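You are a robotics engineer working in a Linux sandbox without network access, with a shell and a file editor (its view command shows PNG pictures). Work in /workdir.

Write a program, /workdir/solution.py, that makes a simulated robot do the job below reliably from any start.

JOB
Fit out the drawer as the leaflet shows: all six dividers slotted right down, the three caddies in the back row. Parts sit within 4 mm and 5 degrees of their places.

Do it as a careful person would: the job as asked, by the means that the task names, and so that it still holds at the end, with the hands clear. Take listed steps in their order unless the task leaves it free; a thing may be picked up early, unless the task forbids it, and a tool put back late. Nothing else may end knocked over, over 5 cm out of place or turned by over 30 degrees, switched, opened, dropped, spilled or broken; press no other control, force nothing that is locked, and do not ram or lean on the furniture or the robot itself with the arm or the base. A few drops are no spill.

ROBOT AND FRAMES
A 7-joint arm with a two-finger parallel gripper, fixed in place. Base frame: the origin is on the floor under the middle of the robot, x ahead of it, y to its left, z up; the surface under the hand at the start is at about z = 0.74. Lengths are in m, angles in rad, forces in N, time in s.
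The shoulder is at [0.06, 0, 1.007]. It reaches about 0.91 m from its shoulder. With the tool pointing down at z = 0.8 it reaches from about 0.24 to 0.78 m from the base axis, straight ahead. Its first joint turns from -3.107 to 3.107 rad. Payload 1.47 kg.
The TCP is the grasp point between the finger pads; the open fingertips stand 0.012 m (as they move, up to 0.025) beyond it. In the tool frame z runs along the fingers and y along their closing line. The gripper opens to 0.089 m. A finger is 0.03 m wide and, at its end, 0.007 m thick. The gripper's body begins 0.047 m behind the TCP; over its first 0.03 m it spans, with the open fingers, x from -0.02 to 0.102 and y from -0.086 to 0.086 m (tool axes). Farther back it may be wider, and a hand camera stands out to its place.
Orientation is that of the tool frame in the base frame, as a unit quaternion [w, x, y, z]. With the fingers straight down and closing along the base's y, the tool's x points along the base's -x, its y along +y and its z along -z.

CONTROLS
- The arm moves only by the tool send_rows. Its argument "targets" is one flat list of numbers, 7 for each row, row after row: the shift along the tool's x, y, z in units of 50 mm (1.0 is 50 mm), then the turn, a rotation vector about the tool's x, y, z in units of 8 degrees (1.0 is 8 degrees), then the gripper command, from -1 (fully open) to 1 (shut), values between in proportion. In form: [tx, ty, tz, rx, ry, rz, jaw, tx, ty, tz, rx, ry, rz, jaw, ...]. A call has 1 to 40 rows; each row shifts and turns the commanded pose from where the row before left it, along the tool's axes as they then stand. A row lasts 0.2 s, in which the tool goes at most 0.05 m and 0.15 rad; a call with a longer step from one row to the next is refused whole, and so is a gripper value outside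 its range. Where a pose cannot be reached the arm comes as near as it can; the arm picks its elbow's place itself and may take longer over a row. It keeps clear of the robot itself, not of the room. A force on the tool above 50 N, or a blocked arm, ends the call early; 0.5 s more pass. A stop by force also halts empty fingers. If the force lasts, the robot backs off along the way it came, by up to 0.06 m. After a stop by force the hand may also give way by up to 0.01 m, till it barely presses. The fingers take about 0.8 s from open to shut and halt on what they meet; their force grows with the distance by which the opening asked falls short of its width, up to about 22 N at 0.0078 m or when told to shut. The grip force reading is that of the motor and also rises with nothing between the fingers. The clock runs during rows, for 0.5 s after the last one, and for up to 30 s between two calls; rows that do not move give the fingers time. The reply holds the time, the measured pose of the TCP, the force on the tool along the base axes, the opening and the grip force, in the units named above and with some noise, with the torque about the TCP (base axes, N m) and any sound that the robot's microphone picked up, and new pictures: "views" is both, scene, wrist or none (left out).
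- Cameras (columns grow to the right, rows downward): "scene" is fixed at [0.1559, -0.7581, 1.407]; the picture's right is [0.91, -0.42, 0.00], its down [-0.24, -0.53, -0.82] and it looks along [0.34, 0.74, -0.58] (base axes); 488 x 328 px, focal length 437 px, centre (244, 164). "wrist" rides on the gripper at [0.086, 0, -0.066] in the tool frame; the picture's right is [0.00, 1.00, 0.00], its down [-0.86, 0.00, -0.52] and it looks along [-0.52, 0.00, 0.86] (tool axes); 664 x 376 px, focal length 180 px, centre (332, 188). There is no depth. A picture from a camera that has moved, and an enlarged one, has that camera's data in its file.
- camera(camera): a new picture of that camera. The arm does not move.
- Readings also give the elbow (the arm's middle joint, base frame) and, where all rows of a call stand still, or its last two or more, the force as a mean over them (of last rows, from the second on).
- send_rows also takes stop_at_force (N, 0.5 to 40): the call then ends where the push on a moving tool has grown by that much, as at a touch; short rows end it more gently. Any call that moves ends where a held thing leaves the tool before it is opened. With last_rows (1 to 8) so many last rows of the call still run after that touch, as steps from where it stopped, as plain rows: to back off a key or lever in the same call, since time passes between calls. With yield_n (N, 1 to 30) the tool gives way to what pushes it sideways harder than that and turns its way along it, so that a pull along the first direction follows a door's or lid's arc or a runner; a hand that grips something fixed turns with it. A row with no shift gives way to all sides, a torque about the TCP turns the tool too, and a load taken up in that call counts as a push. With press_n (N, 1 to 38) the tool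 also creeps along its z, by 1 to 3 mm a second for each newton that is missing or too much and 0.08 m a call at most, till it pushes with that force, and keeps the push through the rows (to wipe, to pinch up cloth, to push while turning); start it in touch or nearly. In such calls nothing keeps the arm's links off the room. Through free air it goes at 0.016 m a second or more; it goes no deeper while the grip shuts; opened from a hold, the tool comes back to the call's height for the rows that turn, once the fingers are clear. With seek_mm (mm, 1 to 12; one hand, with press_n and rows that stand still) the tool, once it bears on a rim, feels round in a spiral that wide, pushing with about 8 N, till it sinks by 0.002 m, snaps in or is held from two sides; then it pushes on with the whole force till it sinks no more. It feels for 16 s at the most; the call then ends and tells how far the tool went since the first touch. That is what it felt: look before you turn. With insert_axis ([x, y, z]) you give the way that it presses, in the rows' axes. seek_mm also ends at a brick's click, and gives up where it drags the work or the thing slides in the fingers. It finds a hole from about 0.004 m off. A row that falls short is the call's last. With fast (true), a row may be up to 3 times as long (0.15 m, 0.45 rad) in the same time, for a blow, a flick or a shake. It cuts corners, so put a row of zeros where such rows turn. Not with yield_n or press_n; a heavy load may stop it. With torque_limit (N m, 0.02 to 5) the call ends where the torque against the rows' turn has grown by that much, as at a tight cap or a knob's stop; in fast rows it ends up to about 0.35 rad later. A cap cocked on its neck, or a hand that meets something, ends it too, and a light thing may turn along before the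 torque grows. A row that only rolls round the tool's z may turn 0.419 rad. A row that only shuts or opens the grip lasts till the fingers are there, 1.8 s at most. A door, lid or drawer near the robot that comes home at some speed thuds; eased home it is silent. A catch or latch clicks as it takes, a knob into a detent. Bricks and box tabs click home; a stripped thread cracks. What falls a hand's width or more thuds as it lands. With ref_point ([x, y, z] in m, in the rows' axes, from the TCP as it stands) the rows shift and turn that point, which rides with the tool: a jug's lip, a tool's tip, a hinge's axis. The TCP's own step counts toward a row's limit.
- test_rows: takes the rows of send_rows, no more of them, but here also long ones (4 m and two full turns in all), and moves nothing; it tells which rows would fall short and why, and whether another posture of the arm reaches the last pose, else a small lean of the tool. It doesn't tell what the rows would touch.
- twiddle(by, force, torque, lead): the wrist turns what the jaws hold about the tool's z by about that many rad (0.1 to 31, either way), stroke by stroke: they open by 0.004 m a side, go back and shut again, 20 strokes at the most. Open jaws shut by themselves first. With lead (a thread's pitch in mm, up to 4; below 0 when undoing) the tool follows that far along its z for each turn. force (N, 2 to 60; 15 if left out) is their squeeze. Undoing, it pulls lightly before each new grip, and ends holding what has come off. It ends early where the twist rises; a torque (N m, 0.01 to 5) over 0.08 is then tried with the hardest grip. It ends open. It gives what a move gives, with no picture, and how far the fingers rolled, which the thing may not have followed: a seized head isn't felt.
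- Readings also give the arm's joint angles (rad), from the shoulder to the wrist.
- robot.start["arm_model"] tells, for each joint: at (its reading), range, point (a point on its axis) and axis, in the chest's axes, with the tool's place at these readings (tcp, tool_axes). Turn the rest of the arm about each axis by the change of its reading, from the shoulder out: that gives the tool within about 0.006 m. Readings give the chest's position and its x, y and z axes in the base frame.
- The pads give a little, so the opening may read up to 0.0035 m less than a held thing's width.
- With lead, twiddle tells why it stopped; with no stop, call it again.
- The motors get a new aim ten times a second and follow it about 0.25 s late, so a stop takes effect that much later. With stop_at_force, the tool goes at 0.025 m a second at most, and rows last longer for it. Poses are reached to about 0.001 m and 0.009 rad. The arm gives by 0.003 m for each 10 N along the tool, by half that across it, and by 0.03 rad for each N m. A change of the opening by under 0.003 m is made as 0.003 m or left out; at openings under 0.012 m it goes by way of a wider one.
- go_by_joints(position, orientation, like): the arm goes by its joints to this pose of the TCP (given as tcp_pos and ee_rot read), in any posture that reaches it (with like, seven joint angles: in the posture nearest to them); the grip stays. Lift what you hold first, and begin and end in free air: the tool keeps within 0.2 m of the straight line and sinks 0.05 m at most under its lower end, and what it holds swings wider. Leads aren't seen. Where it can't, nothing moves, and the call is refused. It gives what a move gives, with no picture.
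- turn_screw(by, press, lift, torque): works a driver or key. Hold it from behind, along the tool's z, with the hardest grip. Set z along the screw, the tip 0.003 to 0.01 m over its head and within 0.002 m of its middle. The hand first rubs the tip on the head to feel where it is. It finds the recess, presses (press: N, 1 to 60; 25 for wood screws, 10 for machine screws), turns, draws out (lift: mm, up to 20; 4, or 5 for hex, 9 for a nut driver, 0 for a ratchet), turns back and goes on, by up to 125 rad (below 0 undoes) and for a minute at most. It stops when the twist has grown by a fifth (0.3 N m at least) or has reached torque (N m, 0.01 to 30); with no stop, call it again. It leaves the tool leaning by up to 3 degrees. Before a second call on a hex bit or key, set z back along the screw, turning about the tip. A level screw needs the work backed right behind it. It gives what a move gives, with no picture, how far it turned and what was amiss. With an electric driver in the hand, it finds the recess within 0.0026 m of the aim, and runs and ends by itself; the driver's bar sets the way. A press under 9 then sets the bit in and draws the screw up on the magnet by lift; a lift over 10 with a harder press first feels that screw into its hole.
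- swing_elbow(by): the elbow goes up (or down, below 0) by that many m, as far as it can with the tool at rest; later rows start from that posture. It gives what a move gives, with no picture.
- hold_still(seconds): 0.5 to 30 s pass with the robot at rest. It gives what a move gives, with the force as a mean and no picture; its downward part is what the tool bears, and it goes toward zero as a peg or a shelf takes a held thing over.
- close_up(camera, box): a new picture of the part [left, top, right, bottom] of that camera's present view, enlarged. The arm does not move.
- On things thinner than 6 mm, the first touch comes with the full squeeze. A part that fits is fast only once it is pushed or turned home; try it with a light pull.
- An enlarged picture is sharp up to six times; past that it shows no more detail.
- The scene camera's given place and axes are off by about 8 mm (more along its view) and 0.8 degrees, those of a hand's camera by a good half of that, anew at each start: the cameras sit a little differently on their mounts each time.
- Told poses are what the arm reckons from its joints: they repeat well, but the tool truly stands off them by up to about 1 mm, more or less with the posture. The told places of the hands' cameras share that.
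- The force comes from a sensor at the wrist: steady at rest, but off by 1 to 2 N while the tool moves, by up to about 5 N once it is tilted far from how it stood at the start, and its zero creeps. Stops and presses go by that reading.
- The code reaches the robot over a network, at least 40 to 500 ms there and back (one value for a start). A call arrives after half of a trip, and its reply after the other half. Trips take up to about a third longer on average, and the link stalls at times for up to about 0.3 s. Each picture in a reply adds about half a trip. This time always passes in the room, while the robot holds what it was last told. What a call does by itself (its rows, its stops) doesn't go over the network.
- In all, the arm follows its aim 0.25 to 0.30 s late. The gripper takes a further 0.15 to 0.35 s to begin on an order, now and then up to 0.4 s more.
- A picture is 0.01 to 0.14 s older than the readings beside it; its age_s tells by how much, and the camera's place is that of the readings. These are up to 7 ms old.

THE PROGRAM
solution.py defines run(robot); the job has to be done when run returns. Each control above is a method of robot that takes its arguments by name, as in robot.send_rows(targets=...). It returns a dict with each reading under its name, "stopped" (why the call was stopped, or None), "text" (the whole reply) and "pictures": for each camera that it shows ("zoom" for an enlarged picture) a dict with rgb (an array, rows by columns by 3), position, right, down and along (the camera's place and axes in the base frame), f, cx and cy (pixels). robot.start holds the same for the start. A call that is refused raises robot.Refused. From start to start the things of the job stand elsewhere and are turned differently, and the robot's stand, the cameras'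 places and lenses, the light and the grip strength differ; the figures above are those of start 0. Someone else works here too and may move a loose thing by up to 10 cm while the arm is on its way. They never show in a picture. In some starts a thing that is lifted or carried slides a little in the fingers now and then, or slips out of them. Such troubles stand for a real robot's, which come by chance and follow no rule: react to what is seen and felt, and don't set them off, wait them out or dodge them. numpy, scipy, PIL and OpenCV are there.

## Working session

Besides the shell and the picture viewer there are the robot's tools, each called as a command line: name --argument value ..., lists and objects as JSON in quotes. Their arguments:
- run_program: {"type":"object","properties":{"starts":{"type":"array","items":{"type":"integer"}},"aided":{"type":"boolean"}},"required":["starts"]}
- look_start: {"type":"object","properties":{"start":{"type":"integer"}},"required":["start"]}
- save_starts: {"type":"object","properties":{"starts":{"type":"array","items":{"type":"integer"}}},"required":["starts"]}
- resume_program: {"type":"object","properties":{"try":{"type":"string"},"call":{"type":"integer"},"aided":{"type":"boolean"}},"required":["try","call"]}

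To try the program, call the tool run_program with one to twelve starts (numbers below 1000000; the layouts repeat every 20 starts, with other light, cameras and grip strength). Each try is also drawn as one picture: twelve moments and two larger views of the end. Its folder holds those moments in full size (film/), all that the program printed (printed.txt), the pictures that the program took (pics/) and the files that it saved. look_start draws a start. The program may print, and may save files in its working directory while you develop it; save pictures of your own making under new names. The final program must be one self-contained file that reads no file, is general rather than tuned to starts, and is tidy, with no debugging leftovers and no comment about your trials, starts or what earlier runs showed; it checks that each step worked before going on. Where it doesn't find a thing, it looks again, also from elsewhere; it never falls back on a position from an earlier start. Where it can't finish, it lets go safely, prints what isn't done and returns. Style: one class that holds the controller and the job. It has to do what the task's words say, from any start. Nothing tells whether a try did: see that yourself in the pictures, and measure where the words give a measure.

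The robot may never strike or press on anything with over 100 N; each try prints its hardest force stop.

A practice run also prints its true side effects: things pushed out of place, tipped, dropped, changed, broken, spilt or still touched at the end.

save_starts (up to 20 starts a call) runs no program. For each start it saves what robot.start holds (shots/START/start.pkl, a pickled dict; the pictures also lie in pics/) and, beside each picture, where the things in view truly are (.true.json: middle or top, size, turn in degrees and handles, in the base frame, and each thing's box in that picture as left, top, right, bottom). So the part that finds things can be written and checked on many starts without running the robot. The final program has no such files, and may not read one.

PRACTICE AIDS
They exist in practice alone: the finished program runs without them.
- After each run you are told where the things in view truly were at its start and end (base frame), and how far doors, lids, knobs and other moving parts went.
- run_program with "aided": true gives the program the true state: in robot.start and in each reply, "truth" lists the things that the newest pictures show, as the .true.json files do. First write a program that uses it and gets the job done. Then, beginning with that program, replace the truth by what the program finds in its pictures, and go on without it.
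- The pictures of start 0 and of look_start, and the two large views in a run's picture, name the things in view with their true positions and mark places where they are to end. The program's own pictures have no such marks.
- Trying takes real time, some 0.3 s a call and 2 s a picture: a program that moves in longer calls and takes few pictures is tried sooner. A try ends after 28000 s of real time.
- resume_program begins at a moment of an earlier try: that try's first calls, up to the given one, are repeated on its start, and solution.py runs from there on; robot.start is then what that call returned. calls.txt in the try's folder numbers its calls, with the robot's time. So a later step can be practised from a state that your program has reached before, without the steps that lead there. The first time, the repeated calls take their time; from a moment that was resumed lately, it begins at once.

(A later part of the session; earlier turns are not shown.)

```bash
cd /workdir; ls; ls dev runs; wc -l dev/lib.py dev/job.py dev/tap.py; cat dev/build.sh; cat dev/lib.py
```

```text
dev
pics
runs
shots
solution.py
start0
trace.txt
v
dev:
addtint.py
build.sh
core.py
data.py
drop1.py
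drop2.py
dropposes.pkl
drops.pkl
exp1.py
exp2.py
exp3.py
exp4.py
fit1.py
fit2.pkl
fit2.py
fit3.pkl
fit3.py
fit4.py
fitcaddy.py
geo.py
grip.py
job.py
job_v1.py
lib.py
lib_v1.py
mkdrops.py
o1.py
pics.py
port.py
port2.py
port3.py
proto.py
show.py
t1.py
t10.py
t11.py
t12.py
t13.py
t14.py
t15.py
t16.py
t2.py
t3.py
t4.py
t5.py
t6.py
t7.py
t8.py
t9.py
tap.py

runs:
002_start5
003_start5
004_start5
005_start5
006_start5
007_start5
008_start5
009_start5
010_start5
011_start5
012_start0
012_start1
012_start2
012_start3
012_start4
012_start6
012_start7
012_start8
013_start0
013_start1
013_start10
013_start11
013_start12
013_start13
013_start14
013_start15
013_start2
013_start3
013_start4
013_start9
014_start1
014_start10
014_start14
014_start16
014_start17
014_start3
014_start4
014_start9
015_start8
016_start0
016_start1
016_start10
016_start11
016_start2
016_start3
016_start4
016_start5
016_start6
016_start7
016_start8
016_start9
017_start6
017_start7
018_start5
018_start6
018_start7
018_start8
019_start11
019_start12
019_start13
019_start15
019_start16
019_start17
019_start18
019_start19
019_start2
019_start5
019_start7
019_start8
020_start5
021_start5
022_start11
022_start5
022_start7
022_start8
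023_start20
023_start21
023_start22
023_start23
023_start24
023_start25
023_start26
023_start27
023_start28
023_start29
023_start30
023_start31
024_start5
025_start5
026_start21
026_start24
026_start29
026_start30
  752 dev/lib.py
  585 dev/job.py
   51 dev/tap.py
 1388 total
#!/bin/bash
cd /workdir/dev; cat lib.py job.py tap.py "$@" > ../solution.py; cd /tmp; python -m pyflakes /workdir/solution.py 2>/dev/null; python -c "import sys; sys.path.insert(0,'/workdir'); import solution"
"""Fits out a grooved drawer with six dividers and three caddies."""
from contextlib import suppress
from functools import lru_cache
from itertools import permutations, product
from types import SimpleNamespace as Record

import cv2
import numpy as np
from scipy.spatial.transform import Rotation

MM = 0.001
DEG = np.pi / 180
TABLE_Z = 0.74
BOARD = 0.009
FLOOR, RIM, PANEL_TOP = 0.006, 0.066, 0.078
THICK, HEIGHT, SLOT, CUT = 0.006, 0.056, 0.0068, 0.0064
ROW, COLUMN = 0.058, 0.047
FINGERTIP = 0.0245
FULL_OPENING = 0.089
DIRECTIONS = 16
SAT = 15


# ---------------------------------------------------------------- poses

def pose(xyz=(0, 0, 0), turn=(0, 0, 0)):
    """4 x 4 pose from a position and a rotation vector."""
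    T = np.eye(4)
    T[:3, :3] = Rotation.from_rotvec(turn).as_matrix()
    T[:3, 3] = xyz
    return T


def upright(xyz, yaw=0.0):
    return pose(xyz, (0, 0, yaw))


def twist(six):
    return pose(six[:3], six[3:6])


def untwist(T):
    return np.r_[T[:3, 3], Rotation.from_matrix(T[:3, :3]).as_rotvec()]


def inverse(T):
    return np.linalg.inv(T)


def apply(T, points):
    return points @ T[:3, :3].T + T[:3, 3]


def unit(vectors):
    return vectors / np.linalg.norm(vectors, axis=-1, keepdims=True)


def raised(T, height):
    return pose((0, 0, height)) @ T


def backed(tool, distance):
    return tool @ pose((0, 0, -distance))


def yaw_of(T):
    return np.arctan2(T[1, 0], T[0, 0])


def wrap(angle):
    return (angle + np.pi) % (2 * np.pi) - np.pi


def hand_down(xyz, heading, lean=0.0):
    """Tool pose, fingers down, camera side towards heading and lifted by lean."""
    return upright(xyz, heading) @ pose(turn=(0, -lean, 0)) @ pose(turn=(np.pi, 0, 0))


def heading_of(tool):
    return np.arctan2(tool[0, 1], -tool[1, 1])


HALF_TURN = upright((0, 0, 0), np.pi)


# ---------------------------------------------------------------- shapes

def span(half, step):
    return np.arange(-round(half / step), round(half / step) + 1) * step


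def grids_in(limits, step, inset):
    """For each pair of limits, values about a step apart; inset keeps them off the limits."""
    return [np.linspace(low, high, 2 * int((high - low) / step) + 3)[inset::2] for low, high in limits]


def surface(box, step, inset=False):
    """Points on the faces of a box."""
    limits = np.reshape(box, (3, 2))
    grids = grids_in(limits, step, inset)
    return np.array([point for k in range(3) for point in product(*grids[:k], limits[k], *grids[k + 1:])])


def loop(points):
    return [(points[i - 1], points[i]) for i in range(len(points))]


def rectangle(x0, x1, y0, y1, z):
    return loop([(x0, y0, z), (x1, y0, z), (x1, y1, z), (x0, y1, z)])


def plate_edges(outline):
    """The edges of a plate in the xz plane with that outline."""
    near, far = ([(x, side * THICK / 2, z) for x, z in outline] for side in (-1, 1))
    return loop(near) + loop(far) + list(zip(near, far))


def make_shape(name, edges, boxes, **facts):
    """A shape is its edges, cut into short pieces, and the boxes that make up its body."""
    edges = np.array([(a, b) for a, b in edges if np.linalg.norm(np.subtract(b, a)) > 4 * MM])
    points, directions, spans = [], [], []
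    for a, b in edges:
        length = np.linalg.norm(b - a)
        count, usable = max(2, round(length / (4 * MM))), length - 1.6 * MM
        for k in range(count):
            points.append((a + b) / 2 + (b - a) / length * usable * ((k + 0.5) / count - 0.5))
            directions.append((b - a) / length)
            spans.append(usable / count)
    boxes = np.array(boxes, float).reshape(-1, 3, 2)
    skin = np.concatenate([surface(box, 0.012, inset=True) for box in boxes])
    core = np.array([point for box in boxes for point in product(*grids_in(box, 0.012, inset=True))])
    return Record(name=name, edges=edges, points=np.array(points), directions=np.array(directions),
                  spans=np.array(spans), boxes=boxes, skin=skin, core=core, **facts)


def divider_shape(name, length, top_slots=(), foot_slots=(), cut_end=False):
    """A board along x, standing on z = 0; a cut end lies towards +x."""
    half, side, waist, gap = length / 2, THICK / 2, HEIGHT / 2, SLOT / 2
    foot_end = half - cut_end * CUT

    def slot(x, mouth, way):
        shoulder = mouth + way * 0.003
        return [(x - way * (gap + 0.0012), mouth), (x - way * gap, shoulder), (x - way * gap, waist),
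                (x + way * gap, waist), (x + way * gap, shoulder), (x + way * (gap + 0.0012), mouth)]

    outline = [(-half, 0)] + [p for x in foot_slots for p in slot(x, 0, 1)] + [(foot_end, 0)]
    outline += [(foot_end, waist), (half, waist)] * cut_end + [(half, HEIGHT)]
    outline += [p for x in top_slots[::-1] for p in slot(x, HEIGHT, -1)] + [(-half, HEIGHT)]
    boxes = []
    for slots, end, heights in ((foot_slots, foot_end, (0, waist + MM)), (top_slots, half, (waist, HEIGHT))):
        stops = [-half] + [x + s * gap for x in slots for s in (-1, 1)] + [end]
        boxes += [(x0, x1, -side, side, *heights) for x0, x1 in zip(stops[::2], stops[1::2])]
    whole = (-half, half, -side, side, 0, HEIGHT)
    return make_shape(name, plate_edges(outline), boxes, length=length, height=HEIGHT, rim=HEIGHT, cut_end=cut_end,
                      grip_depth=0.0115, pinches=((whole, 1), (whole, 2)))


def caddy_shape():
    """An open box along y with its handle across the middle, along x."""
    x, y, rim, wall, side = 0.0274, 0.0429, 0.0453, 0.0035, THICK / 2
    top, crown, shoulder, drop = 0.078, 0.014, 0.018, 0.004
    edges = rectangle(-x, x, -y, y, rim) + rectangle(wall - x, x - wall, wall - y, y - wall, rim)
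    edges += rectangle(-x, x, -y, y, 0.0005) + [((a, b, 0), (a, b, rim)) for a in (-x, x) for b in (-y, y)]
    handle = [(x - wall, rim), (shoulder, top - drop), (crown, top)]
    edges += [edge for edge in plate_edges(handle + [(-a, z) for a, z in handle[::-1]]) if max(edge[0][2], edge[1][2]) > rim]
    boxes = [(-x, x, -y, wall - y, 0, rim), (-x, x, y - wall, y, 0, rim), (-x, wall - x, -y, y, 0, rim),
             (x - wall, x, -y, y, 0, rim), (-x, x, -y, y, 0, 0.004), (-x, x, -side, side, 0, rim),
             (-shoulder, shoulder, -side, side, 0, top - drop), (-crown, crown, -side, side, 0, top)]
    body, grip = (-x, x, -y, y, 0, rim), (-shoulder, shoulder, -side, side, rim, top)
    return make_shape("caddy", edges, boxes, length=2 * x, height=top, rim=rim, cut_end=False, grip_depth=0.005,
                      pinches=((grip, 1), (body, 0), (body, 1)))


def drawer_shape():
    """The drawer, x from its front to its back, about the middle of its underside."""
    x, y, wall = 0.118, 0.138, 0.012
    edges = rectangle(-x - wall, x + wall, -y - wall, y + wall, RIM)
    for s in (-1, 1):
        for grooves, half, place in (((-COLUMN, COLUMN), y, lambda t, z: (s * x, t, z)),
                                     ((-ROW, 0, ROW) if s > 0 else (-ROW, ROW), x, lambda t, z: (t, s * y, z))):
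            stops = [-half] + [g + k * SLOT / 2 for g in grooves for k in (-1, 1)] + [half]
            edges += [(place(a + MM, RIM), place(b - MM, RIM)) for a, b in zip(stops[::2], stops[1::2])]
            edges += [(place(t, FLOOR + 0.015), place(t, RIM - MM)) for t in stops[1:-1]]
    edges += rectangle(-0.1438, -0.1302, -0.1498, 0.1498, PANEL_TOP - 0.3 * MM)
    boxes = [(-x - wall, -x, -y, y, 0, RIM), (x, x + wall, -y, y, 0, RIM),
             (-x - wall, x + wall, -y - wall, -y, 0, RIM), (-x - wall, x + wall, y, y + wall, 0, RIM),
             (-0.1438, -0.1302, -0.1498, 0.1498, 0, PANEL_TOP - 0.4 * MM), (-x, x, -y, y, 0, FLOOR)]
    return make_shape("drawer", edges, boxes, rim=RIM, cut_end=True)


def holder_shape(divider):
    """The two pairs of blocks between which a divider stands on the board."""
    boxes = [(x - 0.008, x + 0.008, y - 0.004, y + 0.004, 0, 0.014)
             for x in (-0.31 * divider.length, 0.31 * divider.length) for y in (-0.0075, 0.0075)]
    return make_shape("holder", [edge for box in boxes for edge in rectangle(*box[:4], box[5])], boxes)


def hand_boxes(opening):
    """Boxes in the tool frame that hold whatever of the gripper its camera can see."""
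    gap = opening / 2
    boxes = [(-0.05, 0.045, -0.09, 0.09, -0.15, -0.044)]
    for s in (-1, 1):
        boxes += [(-0.017, 0.017, *sorted((s * (gap - MM), s * (gap + 0.012))), -0.05, 0.027),
                  (-0.021, 0.021, *sorted((s * (gap - MM), s * (gap + 0.05))), -0.05, -0.005)]
    return np.array(boxes).reshape(-1, 3, 2)


def fingertip(opening):
    """How far the fingertips stand beyond the TCP."""
    return np.interp(opening, (0.035, 0.05, 0.064, FULL_OPENING), (FINGERTIP, 0.0227, 0.0195, 0.012))


@lru_cache
def hand_points(opening):
    """Points all over the fingers, their links, the gripper's body, its camera and the wrist, in the tool frame."""
    gap, tip = opening / 2, fingertip(opening)
    boxes = [(-0.028, 0.028, -0.052, 0.052, -0.1, -0.047), (-0.038, 0.038, -0.052, 0.052, -0.19, -0.1),
             (-0.057, -0.03, -0.018, 0.018, -0.123, -0.081), (0.04, 0.08, -0.02, 0.02, -0.125, -0.085),
             (0.077, 0.113, -0.025, 0.025, -0.1, -0.064), (-0.05, 0.05, -0.05, 0.05, -0.29, -0.19)]
    points = [surface(box, 0.008 if box[4] > -0.15 else 0.03) for box in boxes]
    links = np.linspace((0.016, 0.045), (0.052 - 1.1 * opening ** 2, 0.062 + 0.22 * opening), 8)
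    finger = [surface(box, 0.005) for box in ((-0.015, 0.015, 0, 0.0065, -0.008, 0), (-0.015, 0.015, 0, 0.0135, -0.045, -0.008))]
    finger += [np.array([(x, y, -back - up) for x in (-0.007, 0, 0.007) for y, back in links for up in (0, 0.008)])]
    points += [(np.concatenate(finger) + (0, gap, tip)) * (1, side, 1) for side in (-1, 1)]
    return np.concatenate(points)


def pinches_on(box, axis):
    """Tool poses in which the pads get a fair hold on a box, squeezing it across that axis; with depth and area."""
    axes, size = np.eye(3), box[:, 1] - box[:, 0]
    tip = fingertip(size[axis])
    pad = np.array(list(product(np.linspace(-0.0125, 0.0125, 6), (0,), tip - np.arange(0.001, 0.037, 0.002))))
    for (normal, along), side, flip in product(permutations({0, 1, 2} - {axis}), (-1, 1), (-1, 1)):
        depths = (0.034, 0.022, 0.015) + (0.0045,) * int(size[normal] < 0.01)
        for shift, angle, depth in product(span(size[along] / 2, 0.018), span(60 * DEG, 15 * DEG), depths):
            y = flip * axes[axis]
            z = -side * np.cos(angle) * axes[normal] + np.sin(angle) * axes[along]
            grasp = np.eye(4)
            grasp[:3, :3] = np.c_[np.cross(y, z), y, z]
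            grasp[:3, 3] = box.mean(1) + shift * axes[along] + side * size * axes[normal] / 2 + (depth - tip) * z
            touch = apply(grasp, pad)
            area = ((touch > box[:, 0]) & (touch < box[:, 1])).all(1).sum() * 1e-5
            if area > min(3e-4, 0.019 * size[normal]):
                yield grasp, depth, area


@lru_cache
def holds_on(pinches):
    """All ways to take hold of a shape. The fingers may come at a thin board askew and scoop it up as they shut."""
    holds = []
    for box, axis in pinches:
        box = np.reshape(box, (3, 2))
        width = box[axis, 1] - box[axis, 0]
        scoops = [(angle, pose(turn=(angle, 0, 0))) for angle in span(45 * DEG * (width < 0.01), 15 * DEG)]
        for (grasp, depth, area), (angle, askew) in product(pinches_on(box, axis), scoops):
            approach = grasp @ askew
            approach[:3, 3] += (grasp[:3, 2] - approach[:3, 2]) * (fingertip(width) - depth / 2)
            opening = min(round(depth * np.tan(abs(angle)) + width / np.cos(angle) + 0.008, 3), FULL_OPENING)
            cost = 400 * abs(grasp[0, 3]) + 600 * (0.034 - depth) - 2e4 * area + 25 * (width > 0.08) + abs(angle) / DEG
            holds.append(Record(grasp=grasp, approach=approach, width=width, opening=opening, cost=cost))
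    return holds


DRAWER = drawer_shape()
LONG = divider_shape("long divider", 0.2428, top_slots=(-ROW, 0, ROW))
FULL = divider_shape("full-width divider", 0.2828, foot_slots=(-COLUMN, COLUMN))
MIDDLE = divider_shape("middle divider", 0.1914, foot_slots=(-0.0013,), cut_end=True)
SHORT = divider_shape("short divider", 0.0974, cut_end=True)
CADDY = caddy_shape()

# The leaflet's steps in their order: each part and its place in the drawer's frame.
STEPS = [
    (LONG, upright((0, COLUMN, FLOOR))),
    (LONG, upright((0, -COLUMN, FLOOR))),
    (FULL, upright((ROW, 0, FLOOR), -np.pi / 2)),
    (MIDDLE, upright((0, 0.0457, FLOOR), -np.pi / 2)),
    (SHORT, upright((-ROW, 0.0927, FLOOR), -np.pi / 2)),
    (SHORT, upright((-ROW, -0.0927, FLOOR), np.pi / 2)),
    (CADDY, upright((0.0895, 2 * COLUMN, FLOOR))),
    (CADDY, upright((0.0895, 0, FLOOR))),
    (CADDY, upright((0.0895, -2 * COLUMN, FLOOR))),
]


# ---------------------------------------------------------------- edges in pictures

def project(view, points):
    """Pixels and depths of points given in the base frame."""
    local = apply(inverse(view.camera), points)
    depth = np.maximum(local[..., 2], 1e-4)
    return view.centre + view.focal * local[..., :2] / depth[..., None], depth


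def hidden(points, eye, bodies):
    """Which points have one of the bodies, pairs of boxes and a pose, between them and the eye."""
< truncated lines 457-612 >
...:3, :3] @ points.T + M[:, :3, 3:], M[:, :3, :3] @ directions.T
            flat = local[:, :2] / np.maximum(local[:, 2:], 1e-3)
            way = way[:, :2] - flat * way[:, 2:]
            layer = np.rint(np.arctan2(way[:, 1], way[:, 0]) * (DIRECTIONS / np.pi)).astype(int) % DIRECTIONS
            column, row = (np.clip(flat[:, k] * view.focal + view.centre[k] + 0.5, 0, corner[k]).astype(int) for k in (0, 1))
            weight = np.minimum(np.hypot(way[:, 0], way[:, 1]), 1)
            scores[first:first + 1000] += (view.edges[layer, row, column] * weight) @ shape.spans[::stride]
    return scores


def edge_along(view, ends):
    """The edge map's mean along lines between pairs of pixels."""
    way = ends[:, 1] - ends[:, 0]
    layer = np.rint(np.arctan2(way[:, 1], way[:, 0]) * (DIRECTIONS / np.pi)).astype(int) % DIRECTIONS
    spots = ends[:, :1] + np.linspace(0.05, 0.95, 11)[:, None] * way[:, None] + 0.5
    spots = np.clip(spots, 0, np.array(view.image.shape[1::-1]) - 1).astype(int)
    return view.edges[layer[:, None], spots[..., 1], spots[..., 0]].mean(1)


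def straight_edges(view):
    """The view's unexplained straight edges, as pairs of rays in the base frame."""
    detector = cv2.createLineSegmentDetector(cv2.LSD_REFINE_STD, 1.0, 0.6, 1.0)
    channels = view.image.mean(2), 128 + view.image[..., 0] - view.image[..., 2]
    found = [detector.detect(np.clip(channel, 0, 255).astype(np.uint8))[0] for channel in channels]
    ends = np.concatenate([np.zeros((0, 2, 2))] + [f.reshape(-1, 2, 2) for f in found if f is not None])
    ends = ends[(edge_along(view, ends) > 0.1) & (np.linalg.norm(ends[:, 1] - ends[:, 0], axis=1) > 12)]
    return np.dstack([(ends - view.centre) / view.focal, np.ones((len(ends), 2))]) @ view.camera[:3, :3].T


def level_lines(view, z):
    """Where the view's straight edges lie if they are level at that height."""
    eye, rays = view.camera[:3, 3], view.rays[(view.rays[:, :, 2] < -0.1).all(1)]
    return eye + rays * (z - eye[2]) / rays[:, :, 2:]


def frames_along(lines):
    """For each line a frame at its start, with x along it and z as far up as can be."""
    x = lines[:, 1] - lines[:, 0]
    y = np.cross((1e-6, 0, 1), x)
    frames = np.tile(np.eye(4), (len(lines), 1, 1))
    for k, axis in enumerate((x, y, np.cross(x, y))):
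        frames[:, :3, k] = axis / np.linalg.norm(axis, axis=1, keepdims=True)
    frames[:, :3, 3] = lines[:, 0]
    return frames


def poses_on(lines, edges, rolls=(0,)):
    """All poses that lay one of a shape's edges on one of the lines, end to end."""
    lines, edges = (np.concatenate([pairs, pairs[:, ::-1]]) for pairs in (lines, edges))
    seen, whole = (np.linalg.norm(pairs[:, 1] - pairs[:, 0], axis=1) for pairs in (lines, edges))
    line, edge = np.nonzero((seen[:, None] < whole + 0.012) & (seen[:, None] > np.minimum(0.3 * whole, 0.04)))
    turns = np.array([pose(turn=(roll, 0, 0)) for roll in rolls])
    return (frames_along(lines)[line, None] @ turns @ inverse(frames_along(edges))[edge, None]).reshape(-1, 4, 4)


def apart(shape, A, B):
    """How far the shape's corners move between two poses."""
    corners = shape.edges[:, 0].T
    return np.linalg.norm((A - B)[..., :3, :3] @ corners + (A - B)[..., :3, 3:], axis=-2).max(-1)


def best_poses(views, shape, poses, count):
    """The best scored of the poses, no two alike."""
    poses, best = poses[np.argsort(-edge_scores(views, shape, poses))[:3000]], []
    while len(poses) and len(best) < count:
        best.append(poses[0])
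        twins = [poses[0]] + [poses[0] @ HALF_TURN] * (not shape.cut_end)
        poses = poses[np.min([apart(shape, poses, twin) for twin in twins], axis=0) > 0.005]
    return best


def rim_edges(shape):
    return shape.edges[(np.abs(shape.edges[:, :, 2] - shape.rim) < 1e-6).all(1)]


def prepare(views, known=()):
    """Gives the views their edge maps and straight edges, without those of the known things."""
    bodies = [(thing.shape.boxes, thing.pose) for thing in known]
    for view in views:
        view.edges = edge_map(view)
        for thing in known:
            explain(view, thing.shape, thing.pose, bodies)
        view.rays = straight_edges(view)


def spot_drawer(view):
    """The likeliest pose of the drawer in one picture from a camera whose place is known only roughly."""
    prepare([view])
    fits = []
    for error in (-0.008, 0, 0.008):
        lines = level_lines(view, TABLE_Z + BOARD + RIM + error)
        poses = poses_on(lines[(np.linalg.norm(lines[..., :2], axis=2) < 1).all(1)], rim_edges(DRAWER))
        for T in best_poses([view], DRAWER, poses, 3):
            fits += [fit([view], DRAWER, T @ turn, [], (0.02,) * 5 + (0.05,), (0.004, 0.003, 0.002, MM), pose((0, 0, RIM)))
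                     for turn in (np.eye(4), HALF_TURN)]
    return max(fits, key=lambda found: found.merit, default=Record(support=0, count=0))


def solve_mount(views, sightings):
    """The camera's offset from its told place and the drawer's pose that together explain all the views."""
    start = upright(sightings[0].pose[:3, 3], yaw_of(sightings[0].pose))
    corners = np.array([(x, y, RIM) for x in (-0.13, 0.13) for y in (-0.15, 0.15)])
    relative = [inverse(view.camera) @ sighting.pose for view, sighting in zip(views, sightings)]
    state, spread = np.zeros(12), np.array([0.01] * 3 + [0.02] * 3 + [0.05] * 3 + [0.002, 0.002, 0.1])

    def drawer_for(step):
        for view in views:
            view.camera = view.told @ twist((state + step)[:6])
        return start @ twist((state + step)[6:])

    def corner_gaps(step):
        expected = apply(drawer_for(step), corners)
        return np.ravel([apply(view.camera @ seen, corners) - expected for view, seen in zip(views, relative)]) / MM

    def edge_gaps(step):
        drawer = drawer_for(step)
        return np.concatenate([shift_across(found, DRAWER, drawer) - found.offset for found in founds])

    for _ in range(3):
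        state = state + robust_solve(corner_gaps, 1.0, state, spread, 1.5)[0]
    for reach in (2 * MM, 1.5 * MM, MM):
        drawer = drawer_for(0)
        founds = [pick_edges(edge_profiles(view, DRAWER, drawer, [], reach)) for view in views]
        state = state + robust_solve(edge_gaps, np.concatenate([f.weight for f in founds]), state, spread, 0.5)[0]
    return twist(state[:6]), drawer_for(0), np.mean(np.abs(edge_gaps(0)) < 0.8)


def bodies_of(things):
    return [(thing.shape.boxes, thing.pose) for thing in things]


def inside(points, bodies, margin=0.0):
    """Which points lie in one of the bodies, grown by the margin."""
    result = np.zeros(len(points), bool)
    for boxes, T in bodies:
        local, low, high = (points - T[:3, 3]) @ T[:3, :3], boxes[:, :, 0] - margin, boxes[:, :, 1] + margin
        near = ((local > low.min(0)) & (local < high.max(0))).all(1)
        result[near] |= ((local[near, None] > low) & (local[near, None] < high)).all(2).any(1)
    return result


def heights(shape, T):
    return apply(T, shape.edges[:, 0])[:, 2]


def tilt_of(T):
    """The angle between the frame's z and straight up."""
    return np.arccos(np.clip(T[2, 2], -1, 1))


def middle_of(part):
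    return apply(part.pose, np.array((0, 0, part.shape.height / 2)))


def refine(views, shape, T, known, spread, turns, doubt=1.0):
    """Pulls a rough pose on to the edges, trying each of the turns; doubt counts against all but the first."""
    centre, bodies = pose((0, 0, shape.height / 2)), bodies_of(known)
    T = fit(views, shape, T, bodies, spread, (3 * MM, 2 * MM), centre).pose
    fits = [fit(views, shape, T @ turn, bodies, spread, (1.5 * MM, MM), centre) for turn in turns]
    return max(fits, key=lambda found: found.merit * (1 if found is fits[0] else doubt))


def overlaps(part, things):
    """Whether the part would have to share its room with one of the things."""
    return inside(apply(part.pose, part.shape.core), bodies_of(things)).mean() > 0.12


def rests_on(part, things):
    """Whether the part touches one of the things or is low enough to lie on the table or on a cloth."""
    low = heights(part.shape, part.pose).min() < TABLE_Z + 0.04
    return low or inside(apply(part.pose, np.r_[part.shape.points, part.shape.skin]), bodies_of(things), 5 * MM).any()


def find_standing(views, spot, wanted, known, level):
    """Those of the wanted shapes that stand on that level near the spot, the surest first."""
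    wanted, found = [shape.name for shape in wanted], []
    while True:
        prepare(views, known + found)
        fits, before = [], len(found)
        for shape in (shape for shape in SHAPES if shape.name in wanted):
            poses = poses_on(np.concatenate([level_lines(view, level + shape.rim) for view in views]), rim_edges(shape))
            poses = poses[np.linalg.norm(poses[:, :2, 3] - spot[:2], axis=1) < SEARCH_RADIUS]
            fits += [refine(views, shape, T, known + found, STANDING, flips(shape)[:1 + shape.cut_end])
                     for T in best_poses(views, shape, poses, 5)]
        for part in sorted(fits, key=lambda part: -part.merit):
            if part.shape.name in wanted and not overlaps(part, known + found):
                part = fit(views, part.shape, part.pose, bodies_of(known + found), STANDING, (MM,))
                if part.support > 0.55 and part.count > 0.5 * len(part.shape.points):
                    wanted.remove(part.shape.name)
                    found.append(part)
        if len(found) == before or not wanted:
            return found


def space_lines(views, spot, longest):
    """The views' straight edges near the spot, each at the depth on which the other views agree best."""
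    lines, worths = [], []
    for view in views:
        eye, others = view.camera[:3, 3], [other for other in views if other is not view]
        normals = np.concatenate([unit(np.cross(other.rays[:, 0], other.rays[:, 1])) for other in others])
        eyes = np.concatenate([np.tile(other.camera[:3, 3], (len(other.rays), 1)) for other in others])
        a, b = np.nonzero(np.abs(unit(np.cross(view.rays[:, 0], view.rays[:, 1])) @ normals.T) < np.cos(6 * DEG))
        depths = ((eyes - eye) * normals).sum(1)[b, None] / ((view.rays[a] * normals[b, None]).sum(2) + 1e-12)
        ends = eye + view.rays[a] * depths[..., None]
        length = np.linalg.norm(ends[:, 1] - ends[:, 0], axis=1)
        likely = (np.abs(ends[..., 2] - TABLE_Z - 0.08) < 0.09).all(1) & (length > 0.02) & (length < longest + 0.01)
        likely &= np.linalg.norm(ends.mean(1)[:, :2] - spot[:2], axis=1) < SEARCH_RADIUS + longest / 4
        a, ends, length = a[likely], ends[likely], length[likely]
        scores = np.array([edge_along(other, project(other, ends)[0]) for other in others])
        score = scores.max(0) + scores.mean(0)
        order = np.argsort(-score)
        best = order[np.unique(a[order], return_index=True)[1]]
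        lines.append(ends[best])
        worths.append(score[best] * np.sqrt(length[best]))
    return np.concatenate(lines)[np.argsort(-np.concatenate(worths))[:150]]


def tints(views, shape, T, bodies):
    """The colour, brightness aside, at each visible spot of the shape's faces."""
    points, found = apply(T, shape.skin), [np.zeros((0, 2))]
    for view in views:
        pixels = np.rint(project(view, points)[0]).astype(int)
        seen = ((pixels >= 0) & (pixels < view.image.shape[1::-1])).all(1)
        seen &= ~hidden(points, view.camera[:3, 3], bodies + [(shape.boxes, T)] + view.bodies)
        found.append(np.diff(np.log(view.image[pixels[seen, 1], pixels[seen, 0]] + 10)))
    return np.concatenate(found)


def find_fallen(views, spot, part, known):
    """Poses in which the part may lie, in any way, near the spot."""
    shape, bodies = part.shape, bodies_of(known)
    prepare(views, known)
    lengths = np.linalg.norm(shape.edges[:, 1] - shape.edges[:, 0], axis=1)
    poses = poses_on(space_lines(views, spot, lengths.max()), shape.edges[lengths > 0.04], np.arange(0, 360, 15) * DEG)
    poses = poses[(poses[:, 2, :3] @ shape.edges[:, 0].T).min(1) + poses[:, 2, 3] > TABLE_Z - 0.008]
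    slides = np.array([pose((x, 0, 0)) for x in span(0.12 * shape.length, MM)])

    def alike(T):
        differences = np.linalg.norm(tints(views, shape, T, bodies) - part.tint, axis=1)
        return (differences < 0.17).sum() / (len(differences) + 5) > 0.42

    fits = []
    for T in [T for T in best_poses(views, shape, poses, 150) if alike(T)][:14]:
        T = fit(views, shape, T, bodies, ANY, (3 * MM, 2 * MM), pose((0, 0, shape.height / 2))).pose
        options = np.concatenate([T @ turn @ slides for turn in flips(shape)])
        fits.append(refine(views, shape, options[edge_scores(views, shape, options, 1).argmax()], known, ANY, flips(shape)))
    for f in fits: f.novel = edge_scores(views, shape, f.pose[None], 1)[0]; f.ok = alike(f.pose) and not overlaps(f, known) and rests_on(f, known) #dbg
    TRY[:] = fits #dbg
    return [f for f in fits if f.support > 0.66 and alike(f.pose) and not overlaps(f, known) and rests_on(f, known)]


def novelty(views, found):
    """How well a fit explains edges that the known things don't."""
    return found.support * edge_scores(views, found.shape, found.pose[None], 1)[0]


def flips(shape):
    """The turns after which a shape looks much the same."""
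    centre = pose((0, 0, shape.height / 2))
    turns = [np.eye(4)] + [HALF_TURN] * shape.cut_end
    return turns + [centre @ pose(turn=(np.pi, 0, 0)) @ inverse(centre) @ turn for turn in turns if shape is not CADDY]


ANY = (0.01, 0.01, 0.01, 0.2, 0.2, 0.2)


def between_pads(T):
    """The pose in the tool frame that shut fingers give to a plate near T."""
    T = pose(turn=np.cross(T[:3, 1], (0, np.sign(T[1, 1]), 0))) @ T
    return pose((0, -T[1, 3], 0)) @ T


def pads_in(held):
    return pose(apply(inverse(held), np.array((0, 0, 0.006))))


def settle_in_hand(view, shape, held):
    """Corrects the pose of a part that has just been gripped by what the camera sees of it."""
    grids = {0: span(0.002 * (shape is not FULL), 0.5 * MM), 1: span(MM, 0.2 * MM)}
    guess = snap([view], shape, view.tool @ held, [], grids, pads_in(held))
    spread = (MM, 0.5 * MM, 0.3 * MM, 0.001, 0.001, 0.003)
    return inverse(view.tool) @ fit([view], shape, guess, [], spread, CLOSE, pads_in(held)).pose


def see_in_hand(view, shape, held):
    """The best fit, in the tool frame, of a part that may have slid between the pads."""
    seen = fit([view], shape, view.tool @ held, [], (MM, 0.1 * MM, 3 * MM, 0.001, 0.02, 0.001), CLOSE, pads_in(held))
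    seen.pose = inverse(view.tool) @ seen.pose
    return seen


CLOSE = (0.6 * MM, 0.4 * MM, 0.3 * MM)
TRY = []
SHAPES = [LONG, FULL, MIDDLE, SHORT, CADDY]
SEARCH_RADIUS = 0.17
BACK = 0.045
SLIDING = (0.01, 0.01, 0.0005, 0.001, 0.001, 0.05)
FREE = (0.01, 0.01, 0.005, 0.03, 0.02, 0.05)
NUDGED = (0.003, 0.003, 0.003, 0.03, 0.03, 0.03)
STANDING = (0.01, 0.01, 0.001, 0.002, 0.002, 0.05)
```

```bash
cd /workdir; sed -n 255,425p dev/lib.py
```

```text
        for (grasp, depth, area), (angle, askew) in product(pinches_on(box, axis), scoops):
            approach = grasp @ askew
            approach[:3, 3] += (grasp[:3, 2] - approach[:3, 2]) * (fingertip(width) - depth / 2)
            opening = min(round(depth * np.tan(abs(angle)) + width / np.cos(angle) + 0.008, 3), FULL_OPENING)
            cost = 400 * abs(grasp[0, 3]) + 600 * (0.034 - depth) - 2e4 * area + 25 * (width > 0.08) + abs(angle) / DEG
            holds.append(Record(grasp=grasp, approach=approach, width=width, opening=opening, cost=cost))
    return holds


DRAWER = drawer_shape()
LONG = divider_shape("long divider", 0.2428, top_slots=(-ROW, 0, ROW))
FULL = divider_shape("full-width divider", 0.2828, foot_slots=(-COLUMN, COLUMN))
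MIDDLE = divider_shape("middle divider", 0.1914, foot_slots=(-0.0013,), cut_end=True)
SHORT = divider_shape("short divider", 0.0974, cut_end=True)
CADDY = caddy_shape()

# The leaflet's steps in their order: each part and its place in the drawer's frame.
STEPS = [
    (LONG, upright((0, COLUMN, FLOOR))),
    (LONG, upright((0, -COLUMN, FLOOR))),
    (FULL, upright((ROW, 0, FLOOR), -np.pi / 2)),
    (MIDDLE, upright((0, 0.0457, FLOOR), -np.pi / 2)),
    (SHORT, upright((-ROW, 0.0927, FLOOR), -np.pi / 2)),
    (SHORT, upright((-ROW, -0.0927, FLOOR), np.pi / 2)),
    (CADDY, upright((0.0895, 2 * COLUMN, FLOOR))),
    (CADDY, upright((0.0895, 0, FLOOR))),
    (CADDY, upright((0.0895, -2 * COLUMN, FLOOR))),
]


# ---------------------------------------------------------------- edges in pictures

def project(view, points):
    """Pixels and depths of points given in the base frame."""
    local = apply(inverse(view.camera), points)
    depth = np.maximum(local[..., 2], 1e-4)
    return view.centre + view.focal * local[..., :2] / depth[..., None], depth


def hidden(points, eye, bodies):
    """Which points have one of the bodies, pairs of boxes and a pose, between them and the eye."""
    result = np.zeros(len(points), bool)
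    for boxes, T in bodies:
        start = apply(inverse(T), points)[:, None]
        ray = apply(inverse(T), eye) - start
        ray[np.abs(ray) < 1e-9] = 1e-9
        a, b = (boxes[:, :, 0] + 0.2 * MM - start) / ray, (boxes[:, :, 1] - 0.2 * MM - start) / ray
        enter, leave = np.minimum(a, b).max(2), np.maximum(a, b).min(2)
        result |= ((leave > np.maximum(enter, 0)) & (enter < 1)).any(1)
    return result


def edge_profiles(view, shape, T, bodies, reach):
    """Contrast across each visible piece of the shape's edges, up to reach on either side."""
    points = apply(T, shape.points)
    pixels, depth = project(view, points)
    along = (project(view, points + shape.directions @ T[:3, :3].T * MM)[0] - pixels) / MM
    scale = view.focal / depth
    size = np.array(view.image.shape[1::-1])
    seen = (depth > 0.02) & (pixels > 4).all(1) & (pixels < size - 5).all(1)
    seen &= np.linalg.norm(along, axis=1) > 0.25 * scale
    seen[seen] = ~hidden(points[seen], view.camera[:3, 3], bodies + [(shape.boxes, T)] + view.bodies)
    if not seen.any():
        return None
    pixels, along, scale = pixels[seen], along[seen], scale[seen]
    normals = along[:, ::-1] * (-1, 1) / np.linalg.norm(along, axis=1, keepdims=True)
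    limit = np.maximum(reach * scale, 1.5)
    steps = int(2 * limit.max()) + 4
    offsets = np.arange(-steps, steps + 1) / 2
    colours = 0
    for k in np.linspace(-0.4, 0.4, 7):
        spots = (pixels + k * shape.spans[seen, None] * along)[:, None] + offsets[:, None] * normals[:, None]
        colours += cv2.remap(view.image, spots.astype(np.float32), None, cv2.INTER_LINEAR,
                             borderMode=cv2.BORDER_REPLICATE) / 7
    contrast = np.linalg.norm(colours[:, 2:] - colours[:, :-2], axis=2)
    return Record(view=view, index=np.flatnonzero(seen), pixels=pixels, normals=normals, scale=scale, limit=limit,
                  offsets=offsets[1:-1], contrast=contrast)


def pick_edges(found):
    """Adds to the profiles where each has its edge (pixels along the normal) and how much that counts."""
    c, rows = found.contrast, np.arange(len(found.contrast))
    peaks = c[:, 1:-1] * (c[:, 1:-1] >= c[:, 2:]) * (c[:, 1:-1] > c[:, :-2])
    away = np.abs(found.offsets[1:-1]) / found.limit[:, None]
    peaks = peaks * (away <= 1)
    best = (peaks / (peaks + SAT) * (1 - 0.6 * away ** 2)).argmax(1) + 1
    before, at, after = c[rows, best - 1], c[rows, best], c[rows, best + 1]
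    found.offset = found.offsets[best] + 0.25 * (before - after) / np.minimum(before - 2 * at + after, -1e-6)
    found.weight = np.where(peaks.max(1) > 2.5, at / (at + 8), 0)
    return found


def shift_across(found, shape, T):
    """How far the pieces move across their edges in the picture when the shape stands at T."""
    pixels = project(found.view, apply(T, shape.points[found.index]))[0]
    return ((pixels - found.pixels) * found.normals).sum(1)


def jacobian(function, count):
    base = function(np.zeros(count))
    return base, np.stack([(function(step) - base) / 1e-5 for step in np.eye(count) * 1e-5], 1)


def robust_solve(residuals, weights, state, spread, tolerance):
    """The step that best zeroes the residuals, outliers discounted, with state kept near zero by spread."""
    base, slopes = jacobian(residuals, len(state))
    step = np.zeros(len(state))
    for _ in range(8):
        w = weights / (1 + ((base + slopes @ step) / tolerance) ** 2)
        normal = slopes.T @ (slopes * w[:, None]) + np.diag(1 / np.square(spread))
        step = -np.linalg.solve(normal, slopes.T @ (w * base) + state / np.square(spread))
    return step, np.sqrt(np.diag(np.linalg.inv(normal)))


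def snap(views, shape, T, bodies, grids, pivot):
    """The pose with the most edge under its outline, among all steps {axis: values} about the pivot."""
    steps = np.zeros((int(np.prod([len(g) for g in grids.values()])), 6))
    steps[:, list(grids)] = np.stack(np.meshgrid(*grids.values()), -1).reshape(len(steps), -1)
    extent = np.abs(steps).max(0)
    reach = np.linalg.norm(extent[:3]) + extent[3:].max() * np.abs(shape.points).max()
    score = np.zeros(len(steps))
    for view in views:
        found = edge_profiles(view, shape, T, bodies, reach)
        if found is None:
            continue
        slopes = jacobian(lambda v: shift_across(found, shape, T @ pivot @ twist(v) @ inverse(pivot)), 6)[1]
        strength = (found.contrast / (found.contrast + 15)).astype(np.float32)
        for profile, slope in zip(strength, slopes):
            score += np.interp(steps @ slope, found.offsets, profile)
    return T @ pivot @ twist(steps[score.argmax()]) @ inverse(pivot)


def fit(views, shape, T, bodies, spread, reaches=(1.5 * MM, MM, 0.7 * MM), pivot=np.eye(4)):
    """Refines a pose on the edges near it. Spread is how far it may be off, along and about the pivot's axes."""
    state, error, support, count, founds = np.zeros(6), np.array(spread), 0.0, 0, []

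    def moved(v):
        return T @ pivot @ twist(v) @ inverse(pivot)

    for reach in reaches:
        founds = [edge_profiles(view, shape, moved(state), bodies, reach) for view in views]
        founds = [pick_edges(found) for found in founds if found is not None]
        if not founds:
            break

        def residuals(step):
            return np.concatenate([shift_across(f, shape, moved(state + step)) - f.offset for f in founds])

        weights, scale = (np.concatenate([getattr(f, key) for f in founds]) for key in ("weight", "scale"))
        step, error = robust_solve(residuals, weights, state, spread, np.maximum(0.3 * reach * scale, 0.4))
        agrees = (weights > 0.3) & (np.abs(residuals(step)) < np.maximum(0.5 * MM * scale, 0.7))
        state, support, count = state + step, agrees.mean(), int(agrees.sum())
    return Record(shape=shape, pose=moved(state), error=error, support=support, count=count, merit=count * support ** 2,
                  seen=np.concatenate([f.index for f in founds] + [[0]]))


# ---------------------------------------------------------------- finding things

def edge_map(view):
    """For each direction and pixel, how much it speaks for an edge (above 0) or against one (below 0)."""
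    gx, gy = (cv2.Sobel(view.image, cv2.CV_32F, *order, scale=1 / 8) for order in ((1, 0), (0, 1)))
    xx, xy, yy = (cv2.GaussianBlur((a * b).sum(2), (0, 0), 0.7) for a, b in ((gx, gx), (gx, gy), (gy, gy)))
    across = np.arctan2(2 * xy, xx - yy) / 2
    size = np.sqrt((gx ** 2 + gy ** 2).sum(2))
    rows, columns = np.indices(size.shape, np.float32)
    sides = [cv2.remap(size, columns + s * np.cos(across), rows + s * np.sin(across), cv2.INTER_LINEAR) for s in (-1, 1)]
    strength = (size >= np.maximum(*sides)) * np.clip((size - 1.5) / (size + 2), 0, 1)
    layers = []
    for k in range(DIRECTIONS):
        match = np.clip(2 - np.abs(np.sin(across + np.pi / 2 - k * np.pi / DIRECTIONS)) / 0.17, 0, 1)
        layer = cv2.dilate((strength * match).astype(np.float32), np.ones((3, 3)))
```

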